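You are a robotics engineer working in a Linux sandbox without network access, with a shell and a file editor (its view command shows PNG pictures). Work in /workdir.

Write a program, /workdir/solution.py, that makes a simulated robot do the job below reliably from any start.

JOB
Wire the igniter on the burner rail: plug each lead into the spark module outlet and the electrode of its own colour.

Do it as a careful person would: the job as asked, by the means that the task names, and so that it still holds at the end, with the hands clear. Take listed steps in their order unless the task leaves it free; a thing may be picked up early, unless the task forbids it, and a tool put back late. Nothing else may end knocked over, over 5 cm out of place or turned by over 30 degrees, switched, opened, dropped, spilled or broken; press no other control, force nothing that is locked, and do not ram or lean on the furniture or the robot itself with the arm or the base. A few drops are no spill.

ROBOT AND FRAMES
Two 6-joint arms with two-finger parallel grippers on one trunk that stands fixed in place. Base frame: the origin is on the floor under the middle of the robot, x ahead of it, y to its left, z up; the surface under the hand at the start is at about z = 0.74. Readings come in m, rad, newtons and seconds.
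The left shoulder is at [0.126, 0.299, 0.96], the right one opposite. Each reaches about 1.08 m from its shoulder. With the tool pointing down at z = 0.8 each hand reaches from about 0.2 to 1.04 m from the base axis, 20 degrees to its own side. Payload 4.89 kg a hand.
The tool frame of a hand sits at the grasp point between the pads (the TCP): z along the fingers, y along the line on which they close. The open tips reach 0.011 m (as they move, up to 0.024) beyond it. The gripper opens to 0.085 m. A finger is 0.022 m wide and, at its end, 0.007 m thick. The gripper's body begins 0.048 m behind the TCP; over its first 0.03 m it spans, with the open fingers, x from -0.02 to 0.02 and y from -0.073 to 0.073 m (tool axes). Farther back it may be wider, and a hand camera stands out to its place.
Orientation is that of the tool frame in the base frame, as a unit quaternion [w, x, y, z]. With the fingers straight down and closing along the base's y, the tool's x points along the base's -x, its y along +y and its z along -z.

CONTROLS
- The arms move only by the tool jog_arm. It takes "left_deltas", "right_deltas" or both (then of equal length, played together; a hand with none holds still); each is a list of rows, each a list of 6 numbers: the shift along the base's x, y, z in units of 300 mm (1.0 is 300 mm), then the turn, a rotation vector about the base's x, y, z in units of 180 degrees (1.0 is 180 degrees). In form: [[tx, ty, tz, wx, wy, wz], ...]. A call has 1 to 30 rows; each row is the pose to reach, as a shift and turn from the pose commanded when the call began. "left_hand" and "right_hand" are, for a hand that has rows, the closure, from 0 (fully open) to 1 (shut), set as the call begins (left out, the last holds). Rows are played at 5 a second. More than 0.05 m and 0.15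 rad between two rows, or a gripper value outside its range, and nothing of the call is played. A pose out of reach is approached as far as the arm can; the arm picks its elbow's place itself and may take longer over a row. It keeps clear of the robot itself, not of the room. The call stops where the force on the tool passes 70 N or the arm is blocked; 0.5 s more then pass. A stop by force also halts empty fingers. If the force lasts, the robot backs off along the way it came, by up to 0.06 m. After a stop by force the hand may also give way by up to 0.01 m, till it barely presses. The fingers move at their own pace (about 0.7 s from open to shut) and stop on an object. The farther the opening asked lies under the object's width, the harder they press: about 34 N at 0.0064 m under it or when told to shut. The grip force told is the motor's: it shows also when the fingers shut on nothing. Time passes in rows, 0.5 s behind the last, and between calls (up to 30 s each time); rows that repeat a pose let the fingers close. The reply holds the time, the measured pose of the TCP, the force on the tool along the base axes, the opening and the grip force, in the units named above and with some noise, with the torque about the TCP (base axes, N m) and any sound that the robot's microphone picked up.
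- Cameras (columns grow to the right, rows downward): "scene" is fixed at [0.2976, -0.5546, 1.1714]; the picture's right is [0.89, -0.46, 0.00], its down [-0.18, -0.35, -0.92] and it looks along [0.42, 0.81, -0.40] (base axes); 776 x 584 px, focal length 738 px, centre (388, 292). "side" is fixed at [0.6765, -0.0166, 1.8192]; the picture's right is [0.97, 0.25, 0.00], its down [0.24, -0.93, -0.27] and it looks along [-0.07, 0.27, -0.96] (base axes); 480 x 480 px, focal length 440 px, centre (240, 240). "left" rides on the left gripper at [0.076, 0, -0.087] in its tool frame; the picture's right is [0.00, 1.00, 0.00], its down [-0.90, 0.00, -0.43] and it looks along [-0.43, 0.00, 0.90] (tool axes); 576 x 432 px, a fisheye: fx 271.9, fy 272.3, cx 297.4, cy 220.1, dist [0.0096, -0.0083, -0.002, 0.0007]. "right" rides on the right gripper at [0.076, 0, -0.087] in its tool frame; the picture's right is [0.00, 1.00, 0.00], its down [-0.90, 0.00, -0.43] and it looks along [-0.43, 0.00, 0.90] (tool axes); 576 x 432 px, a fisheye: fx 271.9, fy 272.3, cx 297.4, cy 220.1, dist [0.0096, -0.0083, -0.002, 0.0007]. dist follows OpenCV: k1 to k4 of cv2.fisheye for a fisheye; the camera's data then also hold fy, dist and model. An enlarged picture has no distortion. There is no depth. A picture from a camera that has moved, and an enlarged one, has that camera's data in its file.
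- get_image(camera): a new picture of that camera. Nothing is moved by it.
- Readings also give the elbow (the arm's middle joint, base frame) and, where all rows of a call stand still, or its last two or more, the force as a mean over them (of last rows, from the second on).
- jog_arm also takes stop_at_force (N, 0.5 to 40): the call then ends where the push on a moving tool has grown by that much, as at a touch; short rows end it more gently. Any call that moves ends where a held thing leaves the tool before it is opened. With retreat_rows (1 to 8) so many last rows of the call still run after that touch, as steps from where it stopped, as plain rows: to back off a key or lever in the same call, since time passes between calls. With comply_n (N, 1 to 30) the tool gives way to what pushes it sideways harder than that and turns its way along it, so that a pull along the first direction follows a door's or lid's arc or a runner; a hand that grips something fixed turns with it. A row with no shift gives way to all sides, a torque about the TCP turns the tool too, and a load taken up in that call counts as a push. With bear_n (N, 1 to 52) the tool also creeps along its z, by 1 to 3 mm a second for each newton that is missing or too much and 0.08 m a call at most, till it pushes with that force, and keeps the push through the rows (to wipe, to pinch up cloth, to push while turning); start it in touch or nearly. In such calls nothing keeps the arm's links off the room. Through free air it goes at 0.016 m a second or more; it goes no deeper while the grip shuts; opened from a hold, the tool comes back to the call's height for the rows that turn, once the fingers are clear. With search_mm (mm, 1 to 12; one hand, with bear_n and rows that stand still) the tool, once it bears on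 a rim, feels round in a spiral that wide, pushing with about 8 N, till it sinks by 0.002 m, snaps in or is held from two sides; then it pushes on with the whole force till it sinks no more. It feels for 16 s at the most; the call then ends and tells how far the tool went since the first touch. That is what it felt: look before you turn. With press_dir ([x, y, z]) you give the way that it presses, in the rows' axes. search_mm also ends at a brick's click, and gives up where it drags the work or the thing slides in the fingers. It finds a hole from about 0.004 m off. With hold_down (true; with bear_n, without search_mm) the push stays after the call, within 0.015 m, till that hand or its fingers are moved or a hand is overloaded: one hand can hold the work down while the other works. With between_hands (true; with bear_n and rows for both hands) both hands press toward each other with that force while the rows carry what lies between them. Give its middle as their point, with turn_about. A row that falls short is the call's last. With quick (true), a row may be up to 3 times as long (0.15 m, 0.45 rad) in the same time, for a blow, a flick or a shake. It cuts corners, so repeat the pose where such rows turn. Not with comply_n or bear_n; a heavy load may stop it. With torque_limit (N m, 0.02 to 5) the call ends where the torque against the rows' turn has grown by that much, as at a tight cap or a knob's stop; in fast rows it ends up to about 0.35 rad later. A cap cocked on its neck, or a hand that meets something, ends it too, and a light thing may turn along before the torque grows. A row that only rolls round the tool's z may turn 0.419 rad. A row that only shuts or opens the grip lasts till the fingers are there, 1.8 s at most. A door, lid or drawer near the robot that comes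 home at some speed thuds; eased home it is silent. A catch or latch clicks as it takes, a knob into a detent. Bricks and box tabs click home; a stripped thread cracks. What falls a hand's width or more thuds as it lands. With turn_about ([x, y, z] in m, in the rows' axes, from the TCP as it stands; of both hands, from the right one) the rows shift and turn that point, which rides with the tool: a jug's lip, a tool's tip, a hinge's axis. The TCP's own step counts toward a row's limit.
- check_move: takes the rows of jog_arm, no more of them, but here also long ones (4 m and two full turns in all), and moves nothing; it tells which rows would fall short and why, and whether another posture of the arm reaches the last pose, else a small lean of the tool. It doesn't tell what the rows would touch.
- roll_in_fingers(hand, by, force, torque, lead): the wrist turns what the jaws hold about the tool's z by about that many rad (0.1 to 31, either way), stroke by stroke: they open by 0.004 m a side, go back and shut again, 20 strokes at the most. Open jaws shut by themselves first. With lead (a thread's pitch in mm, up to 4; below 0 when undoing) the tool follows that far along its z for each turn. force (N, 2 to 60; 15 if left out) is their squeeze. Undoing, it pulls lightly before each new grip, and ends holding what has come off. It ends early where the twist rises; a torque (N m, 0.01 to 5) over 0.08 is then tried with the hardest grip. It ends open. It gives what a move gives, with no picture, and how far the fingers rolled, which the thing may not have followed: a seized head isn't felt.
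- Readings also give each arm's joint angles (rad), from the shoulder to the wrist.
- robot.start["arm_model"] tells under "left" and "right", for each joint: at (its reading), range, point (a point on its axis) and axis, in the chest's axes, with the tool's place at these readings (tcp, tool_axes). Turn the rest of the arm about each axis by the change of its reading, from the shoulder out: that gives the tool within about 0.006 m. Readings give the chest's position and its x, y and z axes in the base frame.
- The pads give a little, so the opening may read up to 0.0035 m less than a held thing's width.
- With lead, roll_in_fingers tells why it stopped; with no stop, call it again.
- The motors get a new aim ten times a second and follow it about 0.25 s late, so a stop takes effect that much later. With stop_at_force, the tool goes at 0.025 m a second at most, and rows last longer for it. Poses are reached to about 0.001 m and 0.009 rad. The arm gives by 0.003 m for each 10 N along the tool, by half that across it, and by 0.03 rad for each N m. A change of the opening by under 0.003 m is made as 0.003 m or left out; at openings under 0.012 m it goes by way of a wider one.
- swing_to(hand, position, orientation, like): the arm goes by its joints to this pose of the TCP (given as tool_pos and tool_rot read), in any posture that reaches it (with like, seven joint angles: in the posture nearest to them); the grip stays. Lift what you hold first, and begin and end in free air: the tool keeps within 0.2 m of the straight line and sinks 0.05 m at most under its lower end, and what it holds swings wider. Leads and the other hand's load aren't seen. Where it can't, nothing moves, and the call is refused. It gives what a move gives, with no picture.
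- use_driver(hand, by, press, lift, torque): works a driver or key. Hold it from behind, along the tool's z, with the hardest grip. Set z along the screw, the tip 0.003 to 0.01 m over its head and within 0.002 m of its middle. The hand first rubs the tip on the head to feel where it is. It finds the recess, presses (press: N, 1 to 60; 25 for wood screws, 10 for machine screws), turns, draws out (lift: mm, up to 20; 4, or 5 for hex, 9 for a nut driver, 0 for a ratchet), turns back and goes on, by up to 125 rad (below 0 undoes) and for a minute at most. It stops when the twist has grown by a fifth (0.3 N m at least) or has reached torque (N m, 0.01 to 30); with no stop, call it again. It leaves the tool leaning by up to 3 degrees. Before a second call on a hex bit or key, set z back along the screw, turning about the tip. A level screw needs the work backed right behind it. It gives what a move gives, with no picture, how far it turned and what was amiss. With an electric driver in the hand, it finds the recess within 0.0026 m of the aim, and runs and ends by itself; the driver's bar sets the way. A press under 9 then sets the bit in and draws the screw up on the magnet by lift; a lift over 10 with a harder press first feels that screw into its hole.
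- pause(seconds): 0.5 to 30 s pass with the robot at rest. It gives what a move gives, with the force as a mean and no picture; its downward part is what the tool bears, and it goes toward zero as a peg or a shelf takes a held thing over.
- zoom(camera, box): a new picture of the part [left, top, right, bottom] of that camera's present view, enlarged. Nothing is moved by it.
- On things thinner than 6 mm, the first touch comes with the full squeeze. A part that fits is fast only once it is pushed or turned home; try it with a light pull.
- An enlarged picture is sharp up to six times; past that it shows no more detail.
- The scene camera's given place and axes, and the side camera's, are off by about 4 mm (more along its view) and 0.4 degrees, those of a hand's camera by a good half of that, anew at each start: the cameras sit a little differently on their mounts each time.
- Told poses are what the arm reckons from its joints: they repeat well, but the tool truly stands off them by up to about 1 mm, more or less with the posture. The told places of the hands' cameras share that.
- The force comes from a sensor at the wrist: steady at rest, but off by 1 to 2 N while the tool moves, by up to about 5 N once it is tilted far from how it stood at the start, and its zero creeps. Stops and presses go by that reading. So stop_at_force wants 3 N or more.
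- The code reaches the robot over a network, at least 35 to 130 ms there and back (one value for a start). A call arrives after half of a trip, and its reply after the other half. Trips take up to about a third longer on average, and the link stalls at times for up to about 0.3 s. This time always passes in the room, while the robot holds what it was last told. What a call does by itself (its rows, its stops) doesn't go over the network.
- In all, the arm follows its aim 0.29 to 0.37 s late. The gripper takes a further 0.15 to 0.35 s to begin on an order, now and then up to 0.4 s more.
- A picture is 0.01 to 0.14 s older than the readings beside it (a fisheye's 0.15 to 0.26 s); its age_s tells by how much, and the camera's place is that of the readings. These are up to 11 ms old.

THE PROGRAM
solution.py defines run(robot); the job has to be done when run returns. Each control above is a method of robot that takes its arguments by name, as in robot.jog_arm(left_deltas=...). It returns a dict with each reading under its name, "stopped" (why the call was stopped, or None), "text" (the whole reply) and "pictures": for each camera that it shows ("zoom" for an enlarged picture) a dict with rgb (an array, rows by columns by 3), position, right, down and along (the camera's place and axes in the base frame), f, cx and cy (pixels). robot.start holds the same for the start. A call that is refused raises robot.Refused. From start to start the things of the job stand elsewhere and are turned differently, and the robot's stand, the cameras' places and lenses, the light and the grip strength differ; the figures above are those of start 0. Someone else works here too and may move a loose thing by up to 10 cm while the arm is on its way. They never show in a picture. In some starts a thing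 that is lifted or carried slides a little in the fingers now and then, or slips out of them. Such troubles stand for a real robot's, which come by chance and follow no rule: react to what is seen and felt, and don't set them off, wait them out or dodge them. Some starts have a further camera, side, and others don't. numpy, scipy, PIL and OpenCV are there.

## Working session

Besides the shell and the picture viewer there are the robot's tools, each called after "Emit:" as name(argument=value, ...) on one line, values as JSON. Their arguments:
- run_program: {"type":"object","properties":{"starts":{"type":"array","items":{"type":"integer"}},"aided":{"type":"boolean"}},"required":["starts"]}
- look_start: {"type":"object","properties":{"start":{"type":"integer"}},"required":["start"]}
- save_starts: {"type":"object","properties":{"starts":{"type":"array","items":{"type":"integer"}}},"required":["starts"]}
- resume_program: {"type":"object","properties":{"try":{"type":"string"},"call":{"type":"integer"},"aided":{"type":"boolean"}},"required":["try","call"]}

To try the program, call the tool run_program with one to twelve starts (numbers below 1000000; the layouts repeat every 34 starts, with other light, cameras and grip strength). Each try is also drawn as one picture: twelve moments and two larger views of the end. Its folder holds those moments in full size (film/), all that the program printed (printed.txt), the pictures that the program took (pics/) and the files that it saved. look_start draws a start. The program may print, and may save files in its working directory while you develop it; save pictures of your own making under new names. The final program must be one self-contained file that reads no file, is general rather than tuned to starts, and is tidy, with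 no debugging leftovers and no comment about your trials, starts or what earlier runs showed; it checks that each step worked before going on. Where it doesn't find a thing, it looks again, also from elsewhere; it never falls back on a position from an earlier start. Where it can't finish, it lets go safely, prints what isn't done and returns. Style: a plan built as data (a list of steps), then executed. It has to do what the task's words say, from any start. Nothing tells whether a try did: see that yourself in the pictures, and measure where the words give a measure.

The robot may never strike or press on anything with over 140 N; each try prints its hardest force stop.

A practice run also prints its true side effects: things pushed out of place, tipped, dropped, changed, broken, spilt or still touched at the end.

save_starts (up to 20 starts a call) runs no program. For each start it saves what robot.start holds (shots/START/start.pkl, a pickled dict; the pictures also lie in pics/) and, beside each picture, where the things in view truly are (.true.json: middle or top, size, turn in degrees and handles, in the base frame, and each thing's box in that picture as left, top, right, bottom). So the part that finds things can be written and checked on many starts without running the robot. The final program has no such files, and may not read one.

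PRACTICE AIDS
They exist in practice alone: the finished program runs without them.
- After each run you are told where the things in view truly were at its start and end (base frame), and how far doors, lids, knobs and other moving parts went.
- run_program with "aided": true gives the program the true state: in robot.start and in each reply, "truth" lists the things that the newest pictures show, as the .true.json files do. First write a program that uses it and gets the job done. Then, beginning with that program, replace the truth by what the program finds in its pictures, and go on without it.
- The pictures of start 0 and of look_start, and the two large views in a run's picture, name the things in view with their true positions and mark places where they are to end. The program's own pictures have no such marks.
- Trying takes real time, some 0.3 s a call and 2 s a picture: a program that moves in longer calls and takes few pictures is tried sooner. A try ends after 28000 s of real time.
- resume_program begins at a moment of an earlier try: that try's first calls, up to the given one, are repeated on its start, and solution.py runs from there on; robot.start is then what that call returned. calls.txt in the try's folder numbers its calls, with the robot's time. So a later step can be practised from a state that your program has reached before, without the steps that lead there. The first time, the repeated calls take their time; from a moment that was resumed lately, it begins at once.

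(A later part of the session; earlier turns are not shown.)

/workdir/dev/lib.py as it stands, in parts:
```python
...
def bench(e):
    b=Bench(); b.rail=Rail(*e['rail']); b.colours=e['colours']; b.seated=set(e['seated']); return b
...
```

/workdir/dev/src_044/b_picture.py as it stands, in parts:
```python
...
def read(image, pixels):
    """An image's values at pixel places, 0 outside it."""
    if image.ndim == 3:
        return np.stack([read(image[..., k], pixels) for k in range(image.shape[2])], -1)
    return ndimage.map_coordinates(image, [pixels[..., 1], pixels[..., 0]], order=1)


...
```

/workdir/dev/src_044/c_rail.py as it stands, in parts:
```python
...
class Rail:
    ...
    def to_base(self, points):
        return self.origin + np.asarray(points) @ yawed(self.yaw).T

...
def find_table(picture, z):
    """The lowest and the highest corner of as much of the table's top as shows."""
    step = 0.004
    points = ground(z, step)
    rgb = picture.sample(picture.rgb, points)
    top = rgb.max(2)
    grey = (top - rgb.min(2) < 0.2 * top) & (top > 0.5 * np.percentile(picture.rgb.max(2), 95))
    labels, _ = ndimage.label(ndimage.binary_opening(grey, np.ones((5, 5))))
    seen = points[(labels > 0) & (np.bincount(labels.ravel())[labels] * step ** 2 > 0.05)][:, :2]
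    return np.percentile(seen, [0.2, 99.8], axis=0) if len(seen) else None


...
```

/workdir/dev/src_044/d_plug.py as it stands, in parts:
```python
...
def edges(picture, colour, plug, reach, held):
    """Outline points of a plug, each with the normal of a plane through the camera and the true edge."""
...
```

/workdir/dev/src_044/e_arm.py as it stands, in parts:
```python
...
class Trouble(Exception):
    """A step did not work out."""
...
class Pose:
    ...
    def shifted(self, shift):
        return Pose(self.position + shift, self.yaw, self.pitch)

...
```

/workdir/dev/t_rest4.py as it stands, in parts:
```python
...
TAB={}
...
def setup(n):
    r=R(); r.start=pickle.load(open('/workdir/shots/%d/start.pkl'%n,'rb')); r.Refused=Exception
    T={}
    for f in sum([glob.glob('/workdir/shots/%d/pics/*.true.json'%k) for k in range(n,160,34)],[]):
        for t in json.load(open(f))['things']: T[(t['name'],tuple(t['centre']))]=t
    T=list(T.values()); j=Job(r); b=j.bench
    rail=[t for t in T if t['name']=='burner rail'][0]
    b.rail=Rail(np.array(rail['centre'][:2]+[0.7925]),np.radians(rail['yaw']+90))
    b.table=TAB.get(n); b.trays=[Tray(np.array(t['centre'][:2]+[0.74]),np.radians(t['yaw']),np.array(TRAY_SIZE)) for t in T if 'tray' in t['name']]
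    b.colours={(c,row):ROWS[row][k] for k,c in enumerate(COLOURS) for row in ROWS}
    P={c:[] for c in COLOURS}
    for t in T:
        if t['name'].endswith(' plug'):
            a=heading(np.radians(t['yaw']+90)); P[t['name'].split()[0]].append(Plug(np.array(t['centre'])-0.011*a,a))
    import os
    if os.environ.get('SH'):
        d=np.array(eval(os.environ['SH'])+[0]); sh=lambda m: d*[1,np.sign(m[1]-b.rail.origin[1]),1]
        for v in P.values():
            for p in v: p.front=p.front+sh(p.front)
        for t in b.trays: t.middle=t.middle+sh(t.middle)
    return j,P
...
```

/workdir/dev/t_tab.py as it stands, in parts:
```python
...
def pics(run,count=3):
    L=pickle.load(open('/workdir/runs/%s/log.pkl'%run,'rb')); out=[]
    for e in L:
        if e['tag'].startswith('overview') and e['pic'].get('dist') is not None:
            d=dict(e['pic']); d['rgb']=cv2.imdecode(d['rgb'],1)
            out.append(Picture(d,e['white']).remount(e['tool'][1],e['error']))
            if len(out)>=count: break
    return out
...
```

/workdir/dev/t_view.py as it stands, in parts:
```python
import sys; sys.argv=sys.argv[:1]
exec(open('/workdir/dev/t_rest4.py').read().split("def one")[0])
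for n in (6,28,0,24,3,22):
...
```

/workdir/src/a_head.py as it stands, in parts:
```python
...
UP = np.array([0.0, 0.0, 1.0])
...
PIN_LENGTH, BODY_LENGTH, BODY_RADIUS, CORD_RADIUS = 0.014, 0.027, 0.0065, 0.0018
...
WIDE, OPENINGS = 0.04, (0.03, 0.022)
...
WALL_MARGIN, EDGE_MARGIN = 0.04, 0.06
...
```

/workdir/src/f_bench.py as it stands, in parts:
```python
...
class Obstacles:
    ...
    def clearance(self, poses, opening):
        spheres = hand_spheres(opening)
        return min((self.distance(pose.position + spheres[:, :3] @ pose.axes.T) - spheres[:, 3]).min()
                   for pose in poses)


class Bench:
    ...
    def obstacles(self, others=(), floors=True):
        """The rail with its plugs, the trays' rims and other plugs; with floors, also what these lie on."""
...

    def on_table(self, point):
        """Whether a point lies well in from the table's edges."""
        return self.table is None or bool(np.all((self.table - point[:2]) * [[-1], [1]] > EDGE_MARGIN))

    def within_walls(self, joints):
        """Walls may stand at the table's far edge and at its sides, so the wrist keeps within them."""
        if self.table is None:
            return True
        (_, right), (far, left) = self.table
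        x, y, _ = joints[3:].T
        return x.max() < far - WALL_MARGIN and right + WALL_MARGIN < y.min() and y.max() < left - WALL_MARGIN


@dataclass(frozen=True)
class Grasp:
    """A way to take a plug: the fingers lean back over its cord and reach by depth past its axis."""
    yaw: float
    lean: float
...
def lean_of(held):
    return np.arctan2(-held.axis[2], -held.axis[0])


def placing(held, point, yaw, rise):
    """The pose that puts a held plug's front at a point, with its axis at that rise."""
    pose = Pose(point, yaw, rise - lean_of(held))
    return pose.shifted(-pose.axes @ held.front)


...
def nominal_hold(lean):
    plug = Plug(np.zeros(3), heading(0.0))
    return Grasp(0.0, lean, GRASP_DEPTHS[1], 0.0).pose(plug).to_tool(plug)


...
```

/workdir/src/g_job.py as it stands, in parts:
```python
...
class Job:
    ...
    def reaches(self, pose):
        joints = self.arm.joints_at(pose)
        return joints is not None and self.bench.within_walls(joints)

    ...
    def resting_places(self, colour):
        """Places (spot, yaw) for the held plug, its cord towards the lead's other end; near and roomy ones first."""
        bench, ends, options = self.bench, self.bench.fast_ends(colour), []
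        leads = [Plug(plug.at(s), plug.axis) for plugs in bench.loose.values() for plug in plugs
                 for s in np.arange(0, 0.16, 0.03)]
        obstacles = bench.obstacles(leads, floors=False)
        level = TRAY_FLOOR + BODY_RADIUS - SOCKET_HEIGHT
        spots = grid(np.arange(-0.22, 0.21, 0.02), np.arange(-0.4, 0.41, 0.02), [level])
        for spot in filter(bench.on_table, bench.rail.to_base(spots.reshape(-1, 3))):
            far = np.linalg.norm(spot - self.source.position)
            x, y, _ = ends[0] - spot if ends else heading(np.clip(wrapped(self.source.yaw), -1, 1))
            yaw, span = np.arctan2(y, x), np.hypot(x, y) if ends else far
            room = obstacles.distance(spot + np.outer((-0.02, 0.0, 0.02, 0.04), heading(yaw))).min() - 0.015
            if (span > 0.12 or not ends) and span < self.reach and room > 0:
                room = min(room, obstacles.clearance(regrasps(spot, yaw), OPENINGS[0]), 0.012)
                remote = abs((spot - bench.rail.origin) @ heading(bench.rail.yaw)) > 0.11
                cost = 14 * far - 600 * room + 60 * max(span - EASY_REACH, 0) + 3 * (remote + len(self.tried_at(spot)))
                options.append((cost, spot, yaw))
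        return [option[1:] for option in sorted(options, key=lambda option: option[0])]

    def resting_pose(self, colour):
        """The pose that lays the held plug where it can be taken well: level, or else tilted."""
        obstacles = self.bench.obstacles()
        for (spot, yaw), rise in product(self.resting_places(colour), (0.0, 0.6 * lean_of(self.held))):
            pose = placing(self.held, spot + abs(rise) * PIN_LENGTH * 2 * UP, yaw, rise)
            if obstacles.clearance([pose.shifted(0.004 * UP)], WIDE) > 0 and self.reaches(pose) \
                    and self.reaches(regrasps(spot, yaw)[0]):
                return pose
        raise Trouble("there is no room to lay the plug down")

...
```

View /workdir/m1.png

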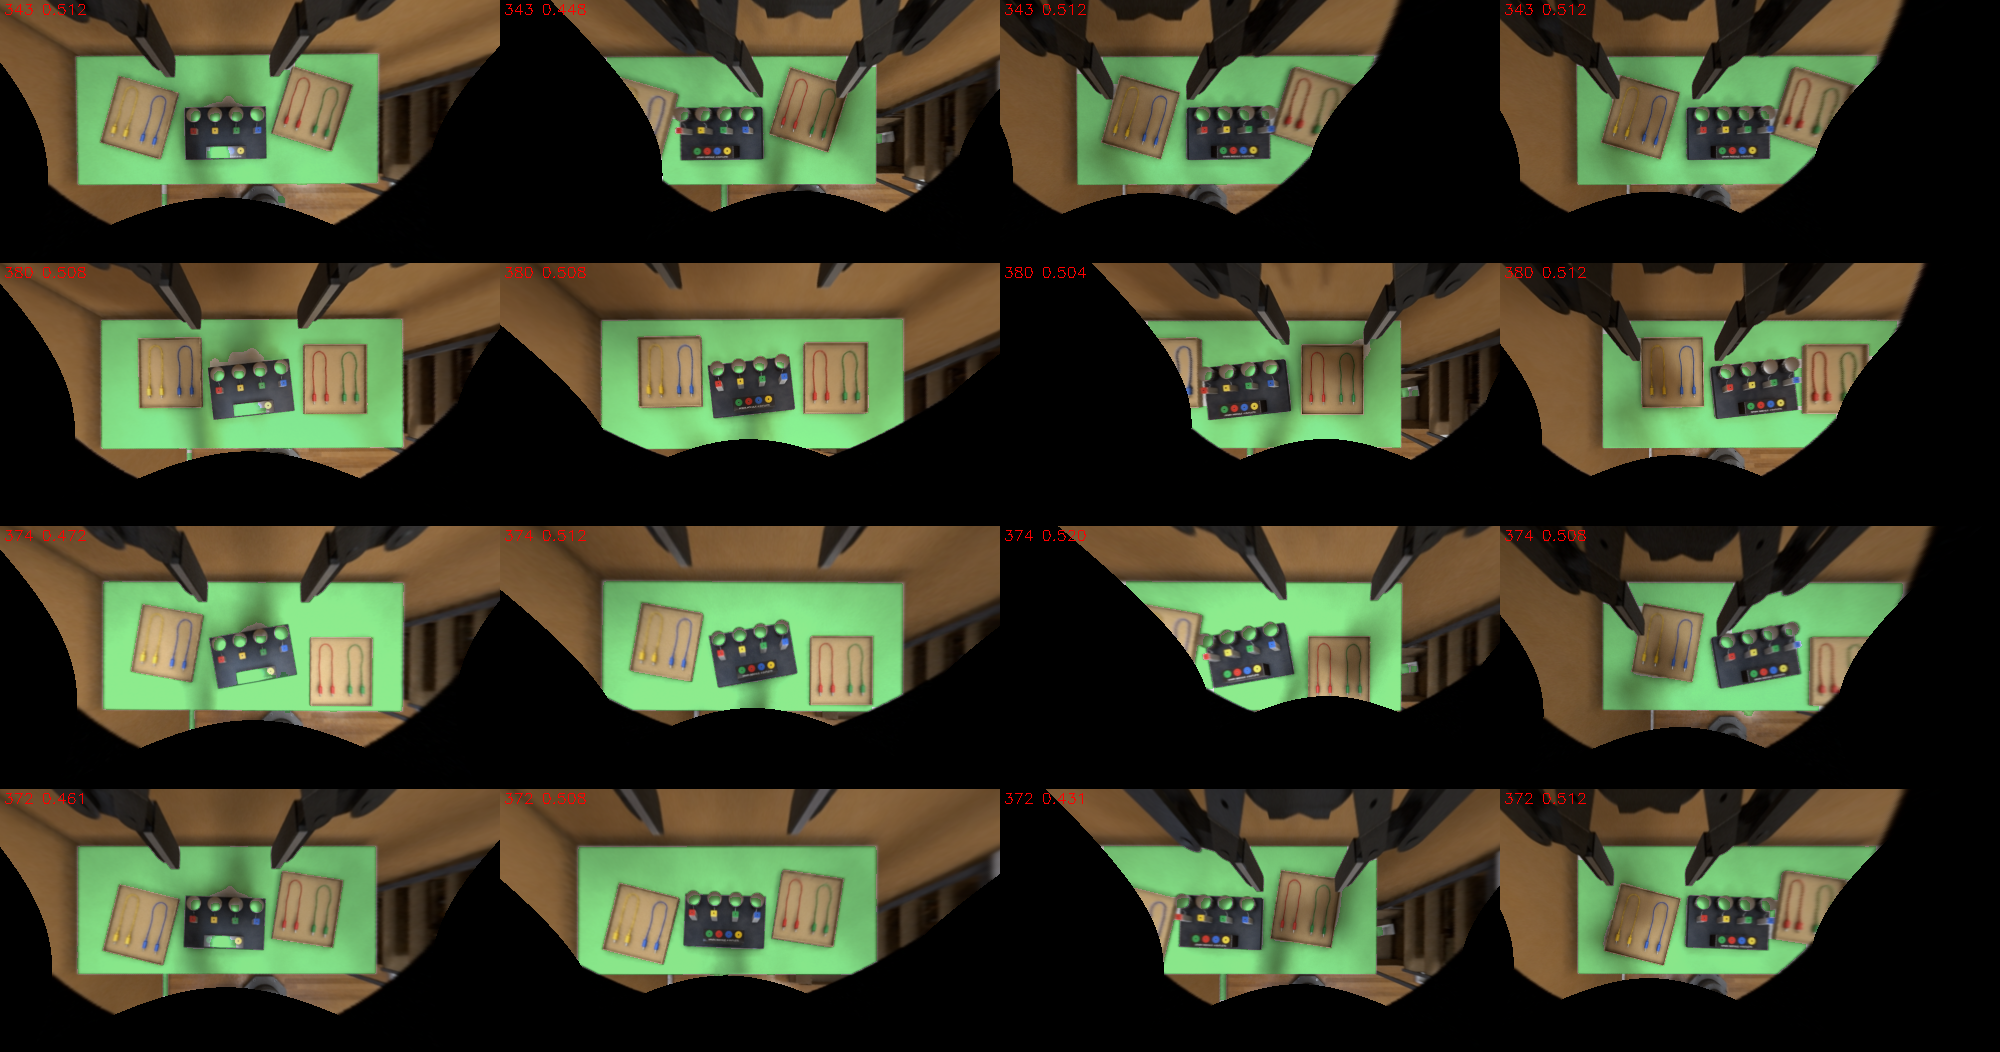

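```bash
cd /workdir && python - <<'E'
p='src/c_rail.py'; s=open(p).read()
old=s[s.index("    seen = points[(labels > 0) & (np.bincount"):s.index("\n\n@dataclass\nclass Tray")]
new='''    seen = (labels > 0) & (np.bincount(labels.ravel())[labels] * step ** 2 > 0.05)
    # Only broad stretches count, as a white skirting board may seem to join the table.
    rows, columns = (np.flatnonzero(seen.sum(axis) * step > 0.15) for axis in (1, 0))
    return points[rows[[0, -1]], columns[[0, -1]], :2] if len(rows) and len(columns) else None
'''
s=s.replace(old,new); open(p,'w').write(s)
p='src/f_bench.py'; s=open(p).read()
old=s[s.index("    def on_table"):s.index("    def within_walls")]
new='''    def on_table(self, points, margin):
        """Those of the points that lie by a margin within the table's edges."""
        if self.table is None:
            return points
        return points[np.all((points[:, :2] > self.table[0] + margin) & (points[:, :2] < self.table[1] - margin), 1)]

'''
s=s.replace(old,new); open(p,'w').write(s)
p='src/g_job.py'; s=open(p).read()
old="        for spot in filter(bench.on_table, bench.rail.to_base(spots.reshape(-1, 3))):\n"
new="""        margin = EDGE_MARGIN * (1 if self.arm.gap > BODY_RADIUS else 2)  # a plug that is held by its cord swings
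        for spot in bench.on_table(bench.rail.to_base(spots.reshape(-1, 3)), margin):
"""
assert old in s; s=s.replace(old,new); open(p,'w').write(s)
E
awk 'length>120' src/*.py
cat > dev/t_tab2.py <<'E'
import sys; a=sys.argv[1:]; sys.argv=sys.argv[:1]; __name__='x'
exec(open('/workdir/dev/t_tab.py').read())
for d in sorted(sum([glob.glob('/workdir/runs/%s_start*'%r) for r in a],[])):
    run=d.split('/')[-1]; T=[find_table(p,0.741) for p in pics(run,40)]; n=len(T); T=np.array([t for t in T if t is not None])
    print(run,n,len(T),'first',T[0].ravel().round(3),'all',np.r_[T[:,0].min(0),T[:,1].max(0)].round(3))
E
python dev/t_tab2.py 047 044 041
```

```text
041_start323 17 17 first [ 0.512 -0.304  1.016  0.884] all [ 0.512 -0.304  1.02   0.888]
041_start330 12 12 first [ 0.512 -0.3    1.02   0.888] all [ 0.508 -0.304  1.02   0.888]
041_start331 40 40 first [ 0.508 -0.204  1.02   0.988] all [ 0.508 -0.204  1.024  0.988]
041_start332 17 17 first [ 0.512 -0.204  1.02   0.988] all [ 0.508 -0.208  1.02   0.988]
041_start333 18 18 first [ 0.512 -0.2    1.02   0.988] all [ 0.508 -0.204  1.024  0.988]
041_start334 33 33 first [ 0.516 -0.252  1.028  0.94 ] all [ 0.512 -0.252  1.028  0.94 ]
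041_start335 19 19 first [ 0.504 -0.312  1.02   0.896] all [ 0.504 -0.312  1.02   0.896]
041_start336 24 24 first [ 0.504 -0.256  1.016  0.936] all [ 0.504 -0.256  1.02   0.936]
041_start337 12 12 first [ 0.508 -0.304  1.02   0.888] all [ 0.508 -0.304  1.02   0.888]
041_start338 16 16 first [ 0.508 -0.204  1.024  0.996] all [ 0.508 -0.204  1.024  0.996]
041_start339 36 36 first [ 0.512 -0.2    1.02   0.984] all [ 0.508 -0.204  1.024  0.988]
041_start340 16 16 first [ 0.516 -0.3    1.024  0.884] all [ 0.512 -0.304  1.028  0.888]
044_start312 13 13 first [ 0.508 -0.308  1.024  0.896] all [ 0.508 -0.308  1.024  0.896]
044_start342 15 15 first [ 0.508 -0.212  1.02   0.984] all [ 0.504 -0.212  1.024  0.984]
044_start367 13 13 first [ 0.512 -0.204  1.024  0.988] all [ 0.512 -0.204  1.024  0.992]
044_start368 12 12 first [ 0.512 -0.244  1.012  0.928] all [ 0.508 -0.256  1.02   0.936]
044_start371 13 13 first [ 0.512 -0.3    1.024  0.892] all [ 0.512 -0.304  1.028  0.892]
044_start375 13 13 first [ 0.516 -0.204  1.024  0.988] all [ 0.512 -0.204  1.024  0.988]
044_start377 13 13 first [ 0.512 -0.204  1.024  0.988] all [ 0.512 -0.204  1.024  0.988]
044_start378 14 14 first [ 0.512 -0.208  1.02   0.988] all [ 0.508 -0.208  1.024  0.988]
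044_start379 13 13 first [ 0.512 -0.204  1.02   0.984] all [ 0.508 -0.208  1.024  0.984]
044_start380 15 15 first [ 0.508 -0.312  1.024  0.892] all [ 0.508 -0.316  1.024  0.892]
044_start381 12 12 first [ 0.516 -0.256  1.028  0.94 ] all [ 0.512 -0.256  1.028  0.94 ]
044_start382 15 15 first [ 0.512 -0.212  1.028  0.984] all [ 0.508 -0.216  1.028  0.988]
047_start312 19 19 first [ 0.508 -0.308  1.024  0.896] all [ 0.508 -0.308  1.024  0.896]
047_start343 40 40 first [ 0.512 -0.212  1.032  0.988] all [ 0.508 -0.212  1.032  0.992]
047_start347 17 17 first [ 0.504 -0.264  1.02   0.936] all [ 0.504 -0.268  1.028  0.936]
047_start349 17 17 first [ 0.512 -0.248  1.016  0.932] all [ 0.508 -0.252  1.02   0.936]
047_start350 17 17 first [ 0.512 -0.208  1.02   0.988] all [ 0.512 -0.208  1.02   0.988]
047_start362 18 18 first [ 0.512 -0.252  1.02   0.936] all [ 0.508 -0.256  1.02   0.936]
047_start363 17 17 first [ 0.516 -0.252  1.024  0.928] all [ 0.512 -0.256  1.024  0.932]
047_start364 18 18 first [ 0.512 -0.304  1.028  0.9  ] all [ 0.508 -0.308  1.028  0.9  ]
047_start368 16 16 first [ 0.512 -0.244  1.012  0.928] all [ 0.508 -0.256  1.02   0.936]
047_start372 18 18 first [ 0.512 -0.204  1.02   0.984] all [ 0.508 -0.208  1.024  0.988]
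047_start374 18 18 first [ 0.508 -0.312  1.024  0.884] all [ 0.508 -0.312  1.028  0.888]
047_start380 18 18 first [ 0.508 -0.312  1.024  0.892] all [ 0.508 -0.316  1.024  0.892]
```

```bash
cd /workdir && python - <<'E'
p='dev/t_rest4.py'; s=open(p).read()
s=s.replace("b.table=TAB.get(n);","b.table=np.array(TAB.get(n,[[0,-0.25],[1.022,0.94]]),float); b.table[0,0]=0.512;")
s=s.replace("r.Refused=Exception","r.Refused=Exception; r.start['left_finger_gap']=0.0127")
open(p,'w').write(s)
E
python dev/t_rest4.py | sed 's/ [0-9]s//g; s/near 0.512//' | grep -E "NOREST|NONE|l[12]0|l25|l0|l-"; echo;  SH='[0.07,0.07]' python dev/t_rest4.py 0 3 6 7 22 24 28 32 16 23 17 29 31 | sed 's/ [0-9]s//g' | grep -E "NOREST|NONE"
```

```text
 3 rail 0.71 : | r l25 [-0.13 -0.01] | g l25 [-0.1  0.1] | b l45 [-0.04 -0.08] | y l35 [ 0.   -0.01]
 6 rail 0.74 : | r l30 [-0.12 -0.04] | g l10 [-0.12  0.04] | b l40 [-0.12  0.16] | y l35 [-0.12  0.04]
 9 rail 0.70 : | r l40 [-0.11 -0.08] | g l25 [-0.12 -0.02] | b l40 [-0.12 -0.01] | y l35 [-0.13 -0.03]
15 rail 0.68 : | r l35 [-0.11 -0.05] | g l25 [-0.12 -0.01] | b l45 [-0.   -0.01] | y l30 [-0.02 -0.  ]
16 rail 0.69 : | r l45 [-0.02  0.08] | g l25 [-0.04  0.2 ] | b l45 [ 0.1  -0.02] | y l45 [ 0.1  -0.03]
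22 rail 0.76 : | r l35 [-0.12  0.  ] | g l25 [-0.13  0.  ] | b l45 [ 0.02 -0.03] | y l45 [ 0.01 -0.02]
23 rail 0.73 : | r l45 [-0.    0.09] | g l25 [-0.03  0.2 ] | b l45 [-0.08 -0.09] | y l45 [0.05 0.01]
24 rail 0.73 : | r l35 NOREST | g l25 NOREST | b l45 [-0.13  0.02] | y l40 [ 0.   -0.01]
27 rail 0.71 : | r l40 [0.02 0.02] | g l25 [-0.07  0.01] | b l45 [0.01 0.01] | y l45 [ 0.01 -0.01]
28 rail 0.69 : | r l40 [-0.04  0.09] | g l10 [-0.08  0.2 ] | b l45 [0. 0.] | y l45 [ 0.02 -0.01]
31 rail 0.68 : | r l35 [0.02 0.07] | g l25 [0.02 0.18] | b l45 [0.11 0.02] | y l45 [ 0.02 -0.  ]
```

```bash
cd /workdir && python - <<'E'
p='src/g_job.py'; s=open(p).read()
old=s[s.index("        obstacles = self.bench.obstacles()\n        for (spot, yaw), rise"):s.index("        raise Trouble(\"there is no room to lay")]
new='''        obstacles, places = self.bench.obstacles(), self.resting_places(colour)
        for lean, (spot, yaw), rise in product(np.radians((45, 30)), places, (0.0, 0.6 * lean_of(self.held))):
            pose = placing(self.held, spot + abs(rise) * PIN_LENGTH * 2 * UP, yaw, rise)
            if obstacles.clearance([pose.shifted(0.004 * UP)], WIDE) > 0 and self.reaches(pose) \\
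                    and self.reaches(placing(nominal_hold(lean), spot, yaw, 0.0)):
                return pose
'''
s=s.replace(old,new); open(p,'w').write(s)
E
awk 'length>120' src/*.py; python dev/t_rest4.py 24 6; ./build.sh
```

```text
24 rail 0.73 near 0.512: | r l35 [ 0.01 -0.  ] 1s | g l25 [0.02 0.01] 1s | b l45 [-0.13  0.02] 0s | y l40 [ 0.   -0.01] 0s
 6 rail 0.74 near 0.512: | r l30 [-0.12 -0.04] 0s | g l10 [-0.12  0.04] 0s | b l40 [-0.12  0.16] 0s | y l35 [-0.12  0.04] 0s
1466 solution.py
```

Emit:
run_program(starts=[343,377,364,380,344,345,346,348,351,352,355,356], aided=true)

```text
start 343: the program ran to its end; ended at 896 s after 403 calls; force stops 0; side effects: none; picture: runs/048_start343/film.png
truly, at the start (base frame, m): yellow igniter lead middle [0.823, 0.778, 0.746]; yellow plug middle [0.727, 0.83, 0.75], turned -106.0 degrees; yellow plug middle [0.714, 0.784, 0.75], turned -106.0 degrees; blue igniter lead middle [0.79, 0.667, 0.746]; blue plug middle [0.695, 0.719, 0.75], turned -106.0 degrees; blue plug middle [0.682, 0.673, 0.75], turned -106.0 degrees; red igniter lead middle [0.852, 0.106, 0.746]; red plug middle [0.758, 0.161, 0.75], turned -108.0 degrees; red plug middle [0.744, 0.116, 0.75], turned -108.0 degrees; green igniter lead middle [0.817, -0.004, 0.746]; green plug middle [0.723, 0.051, 0.75], turned -108.0 degrees; green plug middle [0.708, 0.005, 0.75], turned -108.0 degrees; second lead tray middle [0.804, 0.061, 0.747], turned -108.0 degrees; burner rail middle [0.713, 0.396, 0.766], turned -89.0 degrees; first lead tray middle [0.775, 0.731, 0.747], turned -106.0 degrees
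truly, at the end (base frame, m): yellow igniter lead middle [0.74, 0.367, 0.818]; yellow plug middle [0.719, 0.434, 0.803], turned -89.0 degrees; yellow plug middle [0.648, 0.345, 0.803], turned -83.0 degrees; blue igniter lead middle [0.726, 0.307, 0.822]; blue plug middle [0.721, 0.282, 0.803], turned -111.0 degrees; blue plug middle [0.648, 0.379, 0.803], turned -83.0 degrees; red igniter lead middle [0.731, 0.437, 0.835]; red plug middle [0.648, 0.413, 0.803], turned -80.0 degrees; red plug middle [0.718, 0.51, 0.803], turned -106.0 degrees; green igniter lead middle [0.738, 0.428, 0.862]; green plug middle [0.647, 0.447, 0.803], turned -83.0 degrees; green plug middle [0.72, 0.358, 0.803], turned -100.0 degrees; burner rail middle [0.713, 0.396, 0.766], turned -89.0 degrees
All four leads are plugged in at both ends.

start 377: the program ran to its end; ended at 826 s after 375 calls; force stops 0; side effects: none; picture: runs/048_start377/film.png
truly, at the start (base frame, m): yellow igniter lead middle [0.823, 0.778, 0.746]; yellow plug middle [0.727, 0.83, 0.75], turned -106.0 degrees; yellow plug middle [0.714, 0.784, 0.75], turned -106.0 degrees; blue igniter lead middle [0.79, 0.667, 0.746]; blue plug middle [0.695, 0.719, 0.75], turned -106.0 degrees; blue plug middle [0.682, 0.673, 0.75], turned -106.0 degrees; red igniter lead middle [0.852, 0.106, 0.746]; red plug middle [0.758, 0.161, 0.75], turned -108.0 degrees; red plug middle [0.744, 0.116, 0.75], turned -108.0 degrees; green igniter lead middle [0.817, -0.004, 0.746]; green plug middle [0.723, 0.051, 0.75], turned -108.0 degrees; green plug middle [0.708, 0.005, 0.75], turned -108.0 degrees; burner rail middle [0.713, 0.396, 0.766], turned -89.0 degrees
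truly, at the end (base frame, m): yellow igniter lead middle [0.735, 0.377, 0.826]; yellow plug middle [0.719, 0.434, 0.803], turned -105.0 degrees; yellow plug middle [0.648, 0.345, 0.803], turned -81.0 degrees; blue igniter lead middle [0.726, 0.307, 0.82]; blue plug middle [0.721, 0.282, 0.803], turned -117.0 degrees; blue plug middle [0.647, 0.379, 0.803], turned -81.0 degrees; red igniter lead middle [0.728, 0.464, 0.814]; red plug middle [0.647, 0.413, 0.803], turned -79.0 degrees; red plug middle [0.718, 0.51, 0.803], turned -117.0 degrees; green igniter lead middle [0.733, 0.426, 0.874]; green plug middle [0.647, 0.447, 0.803], turned -79.0 degrees; green plug middle [0.72, 0.358, 0.803], turned -93.0 degrees; burner rail middle [0.713, 0.396, 0.766], turned -89.0 degrees
All four leads are plugged in at both ends.

start 364: the program ran to its end; ended at 818 s after 372 calls; force stops 0; side effects: none; picture: runs/048_start364/film.png
truly, at the start (base frame, m): yellow igniter lead middle [0.827, 0.675, 0.746]; yellow plug middle [0.72, 0.699, 0.75], turned -90.0 degrees; yellow plug middle [0.72, 0.651, 0.75], turned -90.0 degrees; blue igniter lead middle [0.827, 0.559, 0.746]; blue plug middle [0.72, 0.583, 0.75], turned -90.0 degrees; blue plug middle [0.72, 0.535, 0.75], turned -90.0 degrees; red igniter lead middle [0.783, 0.019, 0.746]; red plug middle [0.682, 0.061, 0.75], turned -100.0 degrees; red plug middle [0.674, 0.014, 0.75], turned -100.0 degrees; green igniter lead middle [0.763, -0.095, 0.746]; green plug middle [0.662, -0.053, 0.75], turned -100.0 degrees; green plug middle [0.654, -0.101, 0.75], turned -100.0 degrees; second lead tray middle [0.741, -0.033, 0.747], turned -100.0 degrees; first lead tray middle [0.794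, 0.617, 0.747], turned -90.0 degrees; burner rail middle [0.728, 0.294, 0.766], turned -97.0 degrees
truly, at the end (base frame, m): yellow igniter lead middle [0.745, 0.273, 0.827]; yellow plug middle [0.738, 0.332, 0.803], turned -127.0 degrees; yellow plug middle [0.656, 0.252, 0.803], turned -90.0 degrees; blue igniter lead middle [0.725, 0.238, 0.807]; blue plug middle [0.72, 0.181, 0.803], turned -140.0 degrees; blue plug middle [0.66, 0.286, 0.803], turned -131.0 degrees; red igniter lead middle [0.667, 0.401, 0.827]; red plug middle [0.664, 0.32, 0.803], turned -77.0 degrees; red plug middle [0.746, 0.408, 0.804], turned -77.0 degrees; green igniter lead middle [0.749, 0.318, 0.876]; green plug middle [0.668, 0.354, 0.803], turned -104.0 degrees; green plug middle [0.729, 0.257, 0.803], turned -116.0 degrees; burner rail middle [0.726, 0.296, 0.766], turned -97.0 degrees
red electrode: stopped in row 2 (left hand): the force on the tool changed by as much as was asked; the commanded pose now lies on the row's line, as far along as the tool got
All four leads are plugged in at both ends.

start 380: the program ran to its end; ended at 892 s after 396 calls; force stops 0; side effects: none; picture: runs/048_start380/film.png
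truly, at the start (base frame, m): yellow igniter lead middle [0.84, 0.666, 0.746]; yellow plug middle [0.734, 0.688, 0.75], turned -89.0 degrees; yellow plug middle [0.734, 0.64, 0.75], turned -89.0 degrees; blue igniter lead middle [0.842, 0.55, 0.746]; blue plug middle [0.735, 0.572, 0.75], turned -89.0 degrees; blue plug middle [0.736, 0.524, 0.75], turned -89.0 degrees; red igniter lead middle [0.815, 0.028, 0.746]; red plug middle [0.708, 0.051, 0.75], turned -90.0 degrees; red plug middle [0.708, 0.004, 0.75], turned -90.0 degrees; green igniter lead middle [0.814, -0.089, 0.746]; green plug middle [0.708, -0.064, 0.75], turned -90.0 degrees; green plug middle [0.708, -0.113, 0.75], turned -90.0 degrees; second lead tray middle [0.782, -0.031, 0.747], turned -90.0 degrees
truly, at the end (base frame, m): yellow igniter lead middle [0.777, 0.266, 0.826]; yellow plug middle [0.747, 0.333, 0.803], turned -78.0 degrees; yellow plug middle [0.685, 0.237, 0.803], turned -75.0 degrees; blue igniter lead middle [0.766, 0.248, 0.814]; blue plug middle [0.682, 0.271, 0.803], turned -95.0 degrees; blue plug middle [0.764, 0.182, 0.803], turned 88.0 degrees; red igniter lead middle [0.758, 0.338, 0.838]; red plug middle [0.678, 0.305, 0.803], turned -67.0 degrees; red plug middle [0.739, 0.409, 0.803], turned -58.0 degrees; green igniter lead middle [0.765, 0.33, 0.862]; green plug middle [0.674, 0.338, 0.803], turned -74.0 degrees; green plug middle [0.756, 0.258, 0.803], turned -75.0 degrees; burner rail middle [0.744, 0.295, 0.766], turned -84.0 degrees
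All four leads are plugged in at both ends.

start 344: the program ran to its end; ended at 877 s after 397 calls; force stops 0; side effects: none; picture: runs/048_start344/film.png
truly, at the start (base frame, m): yellow igniter lead middle [0.803, 0.785, 0.746]; yellow plug middle [0.704, 0.832, 0.75], turned -103.0 degrees; yellow plug middle [0.694, 0.786, 0.75], turned -103.0 degrees; blue igniter lead middle [0.776, 0.672, 0.746]; blue plug middle [0.678, 0.719, 0.75], turned -103.0 degrees; blue plug middle [0.667, 0.673, 0.75], turned -103.0 degrees; red igniter lead middle [0.766, 0.087, 0.746]; red plug middle [0.677, 0.151, 0.75], turned -113.0 degrees; red plug middle [0.659, 0.107, 0.75], turned -113.0 degrees; green igniter lead middle [0.72, -0.019, 0.746]; green plug middle [0.632, 0.045, 0.75], turned -113.0 degrees; green plug middle [0.613, 0.0, 0.75], turned -113.0 degrees; burner rail middle [0.693, 0.404, 0.766], turned -92.0 degrees; second lead tray middle [0.713, 0.047, 0.747], turned -113.0 degrees
truly, at the end (base frame, m): yellow igniter lead middle [0.715, 0.373, 0.818]; yellow plug middle [0.701, 0.441, 0.803], turned -120.0 degrees; yellow plug middle [0.626, 0.355, 0.803], turned -85.0 degrees; blue igniter lead middle [0.702, 0.33, 0.807]; blue plug middle [0.696, 0.29, 0.803], turned -103.0 degrees; blue plug middle [0.627, 0.389, 0.803], turned -84.0 degrees; red igniter lead middle [0.627, 0.508, 0.822]; red plug middle [0.704, 0.517, 0.803], turned 95.0 degrees; red plug middle [0.629, 0.423, 0.803], turned -87.0 degrees; green igniter lead middle [0.719, 0.411, 0.829]; green plug middle [0.63, 0.457, 0.803], turned -93.0 degrees; green plug middle [0.699, 0.366, 0.803], turned 94.0 degrees; burner rail middle [0.693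, 0.404, 0.766], turned -92.0 degrees
red electrode: stopped in row 2 (left hand): the force on the tool changed by as much as was asked; the commanded pose now lies on the row's line, as far along as the tool got
All four leads are plugged in at both ends.

start 345: the program ran to its end; ended at 798 s after 360 calls; force stops 0; side effects: none; picture: runs/048_start345/film.png
truly, at the start (base frame, m): yellow igniter lead middle [0.743, 0.746, 0.746]; yellow plug middle [0.637, 0.772, 0.75], turned -91.0 degrees; yellow plug middle [0.636, 0.724, 0.75], turned -91.0 degrees; blue igniter lead middle [0.741, 0.63, 0.746]; blue plug middle [0.635, 0.656, 0.75], turned -91.0 degrees; blue plug middle [0.634, 0.608, 0.75], turned -91.0 degrees; red igniter lead middle [0.744, 0.123, 0.746]; red plug middle [0.638, 0.15, 0.75], turned -92.0 degrees; red plug middle [0.636, 0.102, 0.75], turned -92.0 degrees; green igniter lead middle [0.74, 0.007, 0.746]; green plug middle [0.634, 0.034, 0.75], turned -92.0 degrees; green plug middle [0.633, -0.014, 0.75], turned -92.0 degrees; second lead tray middle [0.709, 0.066, 0.747], turned -92.0 degrees
truly, at the end (base frame, m): yellow igniter lead middle [0.724, 0.34, 0.825]; yellow plug middle [0.706, 0.414, 0.803], turned -140.0 degrees; yellow plug middle [0.632, 0.327, 0.803], turned -82.0 degrees; blue igniter lead middle [0.699, 0.317, 0.809]; blue plug middle [0.703, 0.262, 0.803], turned -153.0 degrees; blue plug middle [0.633, 0.361, 0.803], turned -65.0 degrees; red igniter lead middle [0.717, 0.414, 0.838]; red plug middle [0.634, 0.395, 0.803], turned -106.0 degrees; red plug middle [0.708, 0.49, 0.803], turned -80.0 degrees; green igniter lead middle [0.719, 0.404, 0.876]; green plug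 middle [0.635, 0.429, 0.803], turned -99.0 degrees; green plug middle [0.705, 0.338, 0.803], turned -95.0 degrees; burner rail middle [0.699, 0.376, 0.766], turned -91.0 degrees
All four leads are plugged in at both ends.

start 346: the program ran to its end; ended at 869 s after 384 calls; force stops 0; side effects: none; picture: runs/048_start346/film.png
truly, at the start (base frame, m): yellow igniter lead middle [0.84, 0.666, 0.746]; yellow plug middle [0.734, 0.688, 0.75], turned -89.0 degrees; yellow plug middle [0.734, 0.64, 0.75], turned -89.0 degrees; blue igniter lead middle [0.842, 0.55, 0.746]; blue plug middle [0.735, 0.572, 0.75], turned -89.0 degrees; blue plug middle [0.736, 0.524, 0.75], turned -89.0 degrees; red igniter lead middle [0.815, 0.028, 0.746]; red plug middle [0.708, 0.051, 0.75], turned -90.0 degrees; red plug middle [0.708, 0.004, 0.75], turned -90.0 degrees; green igniter lead middle [0.814, -0.089, 0.746]; green plug middle [0.708, -0.064, 0.75], turned -90.0 degrees; green plug middle [0.708, -0.113, 0.75], turned -90.0 degrees; second lead tray middle [0.782, -0.031, 0.747], turned -90.0 degrees; burner rail middle [0.744, 0.295, 0.766], turned -84.0 degrees; first lead tray middle [0.809, 0.607, 0.747], turned -89.0 degrees
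truly, at the end (base frame, m): yellow igniter lead middle [0.776, 0.265, 0.827]; yellow plug middle [0.747, 0.333, 0.803], turned -81.0 degrees; yellow plug middle [0.685, 0.237, 0.803], turned -77.0 degrees; blue igniter lead middle [0.761, 0.253, 0.813]; blue plug middle [0.682, 0.271, 0.803], turned -138.0 degrees; blue plug middle [0.764, 0.182, 0.803], turned 104.0 degrees; red igniter lead middle [0.757, 0.341, 0.839]; red plug middle [0.678, 0.305, 0.803], turned -57.0 degrees; red plug middle [0.739, 0.409, 0.803], turned -40.0 degrees; green igniter lead middle [0.767, 0.331, 0.855]; green plug middle [0.674, 0.338, 0.803], turned -76.0 degrees; green plug middle [0.756, 0.258, 0.803], turned -81.0 degrees; burner rail middle [0.744, 0.295, 0.766], turned -84.0 degrees
All four leads are plugged in at both ends.

start 348: the program ran to its end; ended at 890 s after 404 calls; force stops 0; side effects: none; picture: runs/048_start348/film.png
truly, at the start (base frame, m): yellow igniter lead middle [0.786, 0.793, 0.746]; yellow plug middle [0.677, 0.795, 0.75], turned -78.0 degrees; yellow plug middle [0.687, 0.748, 0.75], turned -78.0 degrees; blue igniter lead middle [0.809, 0.679, 0.746]; blue plug middle [0.701, 0.681, 0.75], turned -78.0 degrees; blue plug middle [0.71, 0.634, 0.75], turned -78.0 degrees; red igniter lead middle [0.76, 0.101, 0.746]; red plug middle [0.653, 0.121, 0.75], turned -88.0 degrees; red plug middle [0.654, 0.073, 0.75], turned -88.0 degrees; green igniter lead middle [0.764, -0.015, 0.746]; green plug middle [0.657, 0.005, 0.75], turned -88.0 degrees; green plug middle [0.658, -0.043, 0.75], turned -88.0 degrees; burner rail middle [0.668, 0.384, 0.766], turned -84.0 degrees; second lead tray middle [0.729, 0.042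, 0.747], turned -88.0 degrees
truly, at the end (base frame, m): yellow igniter lead middle [0.696, 0.358, 0.816]; yellow plug middle [0.672, 0.423, 0.803], turned -110.0 degrees; yellow plug middle [0.608, 0.327, 0.803], turned -77.0 degrees; blue igniter lead middle [0.644, 0.268, 0.805]; blue plug middle [0.686, 0.271, 0.803], turned -103.0 degrees; blue plug middle [0.605, 0.361, 0.803], turned -129.0 degrees; red igniter lead middle [0.682, 0.427, 0.841]; red plug middle [0.602, 0.395, 0.803], turned -95.0 degrees; red plug middle [0.664, 0.498, 0.803], turned -67.0 degrees; green igniter lead middle [0.688, 0.409, 0.873]; green plug middle [0.599, 0.428, 0.803], turned -92.0 degrees; green plug middle [0.679, 0.347, 0.803], turned -109.0 degrees; burner rail middle [0.668, 0.384, 0.766], turned -84.0 degrees
blue electrode: the fingers shut to 0.0000 m, not to 0.013 m
All four leads are plugged in at both ends.

start 351: the program ran to its end; ended at 953 s after 431 calls; force stops 0; side effects: none; picture: runs/048_start351/film.png
truly, at the start (base frame, m): yellow igniter lead middle [0.742, 0.81, 0.746]; yellow plug middle [0.633, 0.808, 0.75], turned -77.0 degrees; yellow plug middle [0.644, 0.762, 0.75], turned -77.0 degrees; blue igniter lead middle [0.768, 0.697, 0.746]; blue plug middle [0.659, 0.695, 0.75], turned -77.0 degrees; blue plug middle [0.67, 0.649, 0.75], turned -77.0 degrees; red igniter lead middle [0.771, 0.129, 0.746]; red plug middle [0.662, 0.128, 0.75], turned -77.0 degrees; red plug middle [0.673, 0.081, 0.75], turned -77.0 degrees; green igniter lead middle [0.797, 0.015, 0.746]; green plug middle [0.688, 0.015, 0.75], turned -77.0 degrees; green plug middle [0.699, -0.032, 0.75], turned -77.0 degrees; second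 lead tray middle [0.753, 0.065, 0.747], turned -77.0 degrees; burner rail middle [0.683, 0.396, 0.766], turned -95.0 degrees
truly, at the end (base frame, m): yellow igniter lead middle [0.708, 0.369, 0.816]; yellow plug middle [0.693, 0.434, 0.803], turned -122.0 degrees; yellow plug middle [0.613, 0.351, 0.803], turned -106.0 degrees; blue igniter lead middle [0.688, 0.324, 0.809]; blue plug middle [0.679, 0.282, 0.803], turned -103.0 degrees; blue plug middle [0.616, 0.385, 0.803], turned -90.0 degrees; red igniter lead middle [0.703, 0.434, 0.826]; red plug middle [0.7, 0.509, 0.803], turned -176.0 degrees; red plug middle [0.619, 0.419, 0.803], turned -95.0 degrees; green igniter lead middle [0.703, 0.42, 0.877]; green plug middle [0.622, 0.453, 0.803], turned -104.0 degrees; green plug middle [0.686, 0.358, 0.803], turned -113.0 degrees; burner rail middle [0.683, 0.396, 0.766], turned -95.0 degrees
All four leads are plugged in at both ends.

start 352: the program ran to its end; ended at 882 s after 402 calls; force stops 0; side effects: none; picture: runs/048_start352/film.png
truly, at the start (base frame, m): yellow igniter lead middle [0.75, 0.778, 0.746]; yellow plug middle [0.652, 0.827, 0.75], turned -104.0 degrees; yellow plug middle [0.641, 0.78, 0.75], turned -104.0 degrees; blue igniter lead middle [0.722, 0.666, 0.746]; blue plug middle [0.624, 0.714, 0.75], turned -104.0 degrees; blue plug middle [0.613, 0.668, 0.75], turned -104.0 degrees; red igniter lead middle [0.759, 0.1, 0.746]; red plug middle [0.659, 0.145, 0.75], turned -102.0 degrees; red plug middle [0.649, 0.098, 0.75], turned -102.0 degrees; green igniter lead middle [0.734, -0.014, 0.746]; green plug middle [0.635, 0.032, 0.75], turned -102.0 degrees; green plug middle [0.625, -0.015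, 0.75], turned -102.0 degrees; second lead tray middle [0.715, 0.05, 0.747], turned -102.0 degrees; burner rail middle [0.671, 0.388, 0.766], turned -96.0 degrees; first lead tray middle [0.704, 0.729, 0.747], turned -104.0 degrees
truly, at the end (base frame, m): yellow igniter lead middle [0.615, 0.436, 0.827]; yellow plug middle [0.682, 0.425, 0.803], turned -123.0 degrees; yellow plug middle [0.601, 0.344, 0.803], turned -87.0 degrees; blue igniter lead middle [0.645, 0.32, 0.804]; blue plug middle [0.666, 0.274, 0.803], turned -167.0 degrees; blue plug middle [0.604, 0.378, 0.803], turned 163.0 degrees; red igniter lead middle [0.693, 0.435, 0.825]; red plug middle [0.608, 0.412, 0.803], turned -110.0 degrees; red plug middle [0.69, 0.501, 0.803], turned -65.0 degrees; green igniter lead middle [0.695, 0.412, 0.871]; green plug middle [0.612, 0.446, 0.803], turned -104.0 degrees; green plug middle [0.674, 0.349, 0.803], turned -102.0 degrees; burner rail middle [0.671, 0.388, 0.766], turned -96.0 degrees
red electrode: the fingers met something above the plug
All four leads are plugged in at both ends.

start 355: the program ran to its end; ended at 814 s after 371 calls; force stops 0; side effects: none; picture: runs/048_start355/film.png
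truly, at the start (base frame, m): yellow igniter lead middle [0.833, 0.785, 0.746]; yellow plug middle [0.735, 0.834, 0.75], turned -104.0 degrees; yellow plug middle [0.723, 0.788, 0.75], turned -104.0 degrees; blue igniter lead middle [0.804, 0.673, 0.746]; blue plug middle [0.707, 0.722, 0.75], turned -104.0 degrees; blue plug middle [0.695, 0.675, 0.75], turned -104.0 degrees; red igniter lead middle [0.826, 0.114, 0.746]; red plug middle [0.717, 0.121, 0.75], turned -81.0 degrees; red plug middle [0.725, 0.074, 0.75], turned -81.0 degrees; green igniter lead middle [0.844, 0.0, 0.746]; green plug middle [0.735, 0.007, 0.75], turned -81.0 degrees; green plug middle [0.743, -0.041, 0.75], turned -81.0 degrees; second lead tray middle [0.803, 0.052, 0.747], turned -81.0 degrees; burner rail middle [0.679, 0.386, 0.766], turned -95.0 degrees
truly, at the end (base frame, m): yellow igniter lead middle [0.652, 0.432, 0.826]; yellow plug middle [0.689, 0.423, 0.803], turned -80.0 degrees; yellow plug middle [0.611, 0.34, 0.803], turned -85.0 degrees; blue igniter lead middle [0.683, 0.288, 0.821]; blue plug middle [0.677, 0.272, 0.803], turned -125.0 degrees; blue plug middle [0.613, 0.374, 0.803], turned -83.0 degrees; red igniter lead middle [0.668, 0.466, 0.82]; red plug middle [0.616, 0.408, 0.803], turned -83.0 degrees; red plug middle [0.695, 0.499, 0.803], turned -162.0 degrees; green igniter lead middle [0.707, 0.414, 0.86]; green plug middle [0.619, 0.442, 0.803], turned -84.0 degrees; green plug middle [0.684, 0.347, 0.803], turned -157.0 degrees; burner rail middle [0.679, 0.386, 0.766], turned -95.0 degrees
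All four leads are plugged in at both ends.

start 356: the program ran to its end; ended at 1164 s after 511 calls; force stops 0; side effects: none; picture: runs/048_start356/film.png
truly, at the start (base frame, m): yellow igniter lead middle [0.729, 0.673, 0.746]; yellow plug middle [0.629, 0.718, 0.75], turned -101.0 degrees; yellow plug middle [0.619, 0.671, 0.75], turned -101.0 degrees; blue igniter lead middle [0.705, 0.56, 0.746]; blue plug middle [0.606, 0.604, 0.75], turned -101.0 degrees; blue plug middle [0.596, 0.557, 0.75], turned -101.0 degrees; red igniter lead middle [0.744, 0.002, 0.746]; red plug middle [0.635, 0.006, 0.75], turned -79.0 degrees; red plug middle [0.644, -0.041, 0.75], turned -79.0 degrees; green igniter lead middle [0.765, -0.112, 0.746]; green plug middle [0.656, -0.108, 0.75], turned -79.0 degrees; green plug middle [0.665, -0.155, 0.75], turned -79.0 degrees; first lead tray middle [0.685, 0.623, 0.747], turned -101.0 degrees; second lead tray middle [0.723, -0.061, 0.747], turned -79.0 degrees; burner rail middle [0.693, 0.283, 0.766], turned -92.0 degrees
truly, at the end (base frame, m): yellow igniter lead middle [0.709, 0.241, 0.817]; yellow plug middle [0.701, 0.321, 0.803], turned -135.0 degrees; yellow plug middle [0.626, 0.234, 0.803], turned -64.0 degrees; blue igniter lead middle [0.672, 0.214, 0.804]; blue plug middle [0.696, 0.169, 0.803], turned -157.0 degrees; blue plug middle [0.627, 0.268, 0.803], turned 167.0 degrees; red igniter lead middle [0.641, 0.331, 0.816]; red plug middle [0.628, 0.302, 0.803], turned -85.0 degrees; red plug middle [0.703, 0.397, 0.803], turned 132.0 degrees; green igniter lead middle [0.713, 0.307, 0.877]; green plug middle [0.629, 0.336, 0.803], turned -100.0 degrees; green plug middle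 [0.699, 0.245, 0.803], turned -99.0 degrees; burner rail middle [0.693, 0.283, 0.766], turned -92.0 degrees
red outlet: the fingers shut to 0.0060 m, not to 0.0036 m
All four leads are plugged in at both ends.
```

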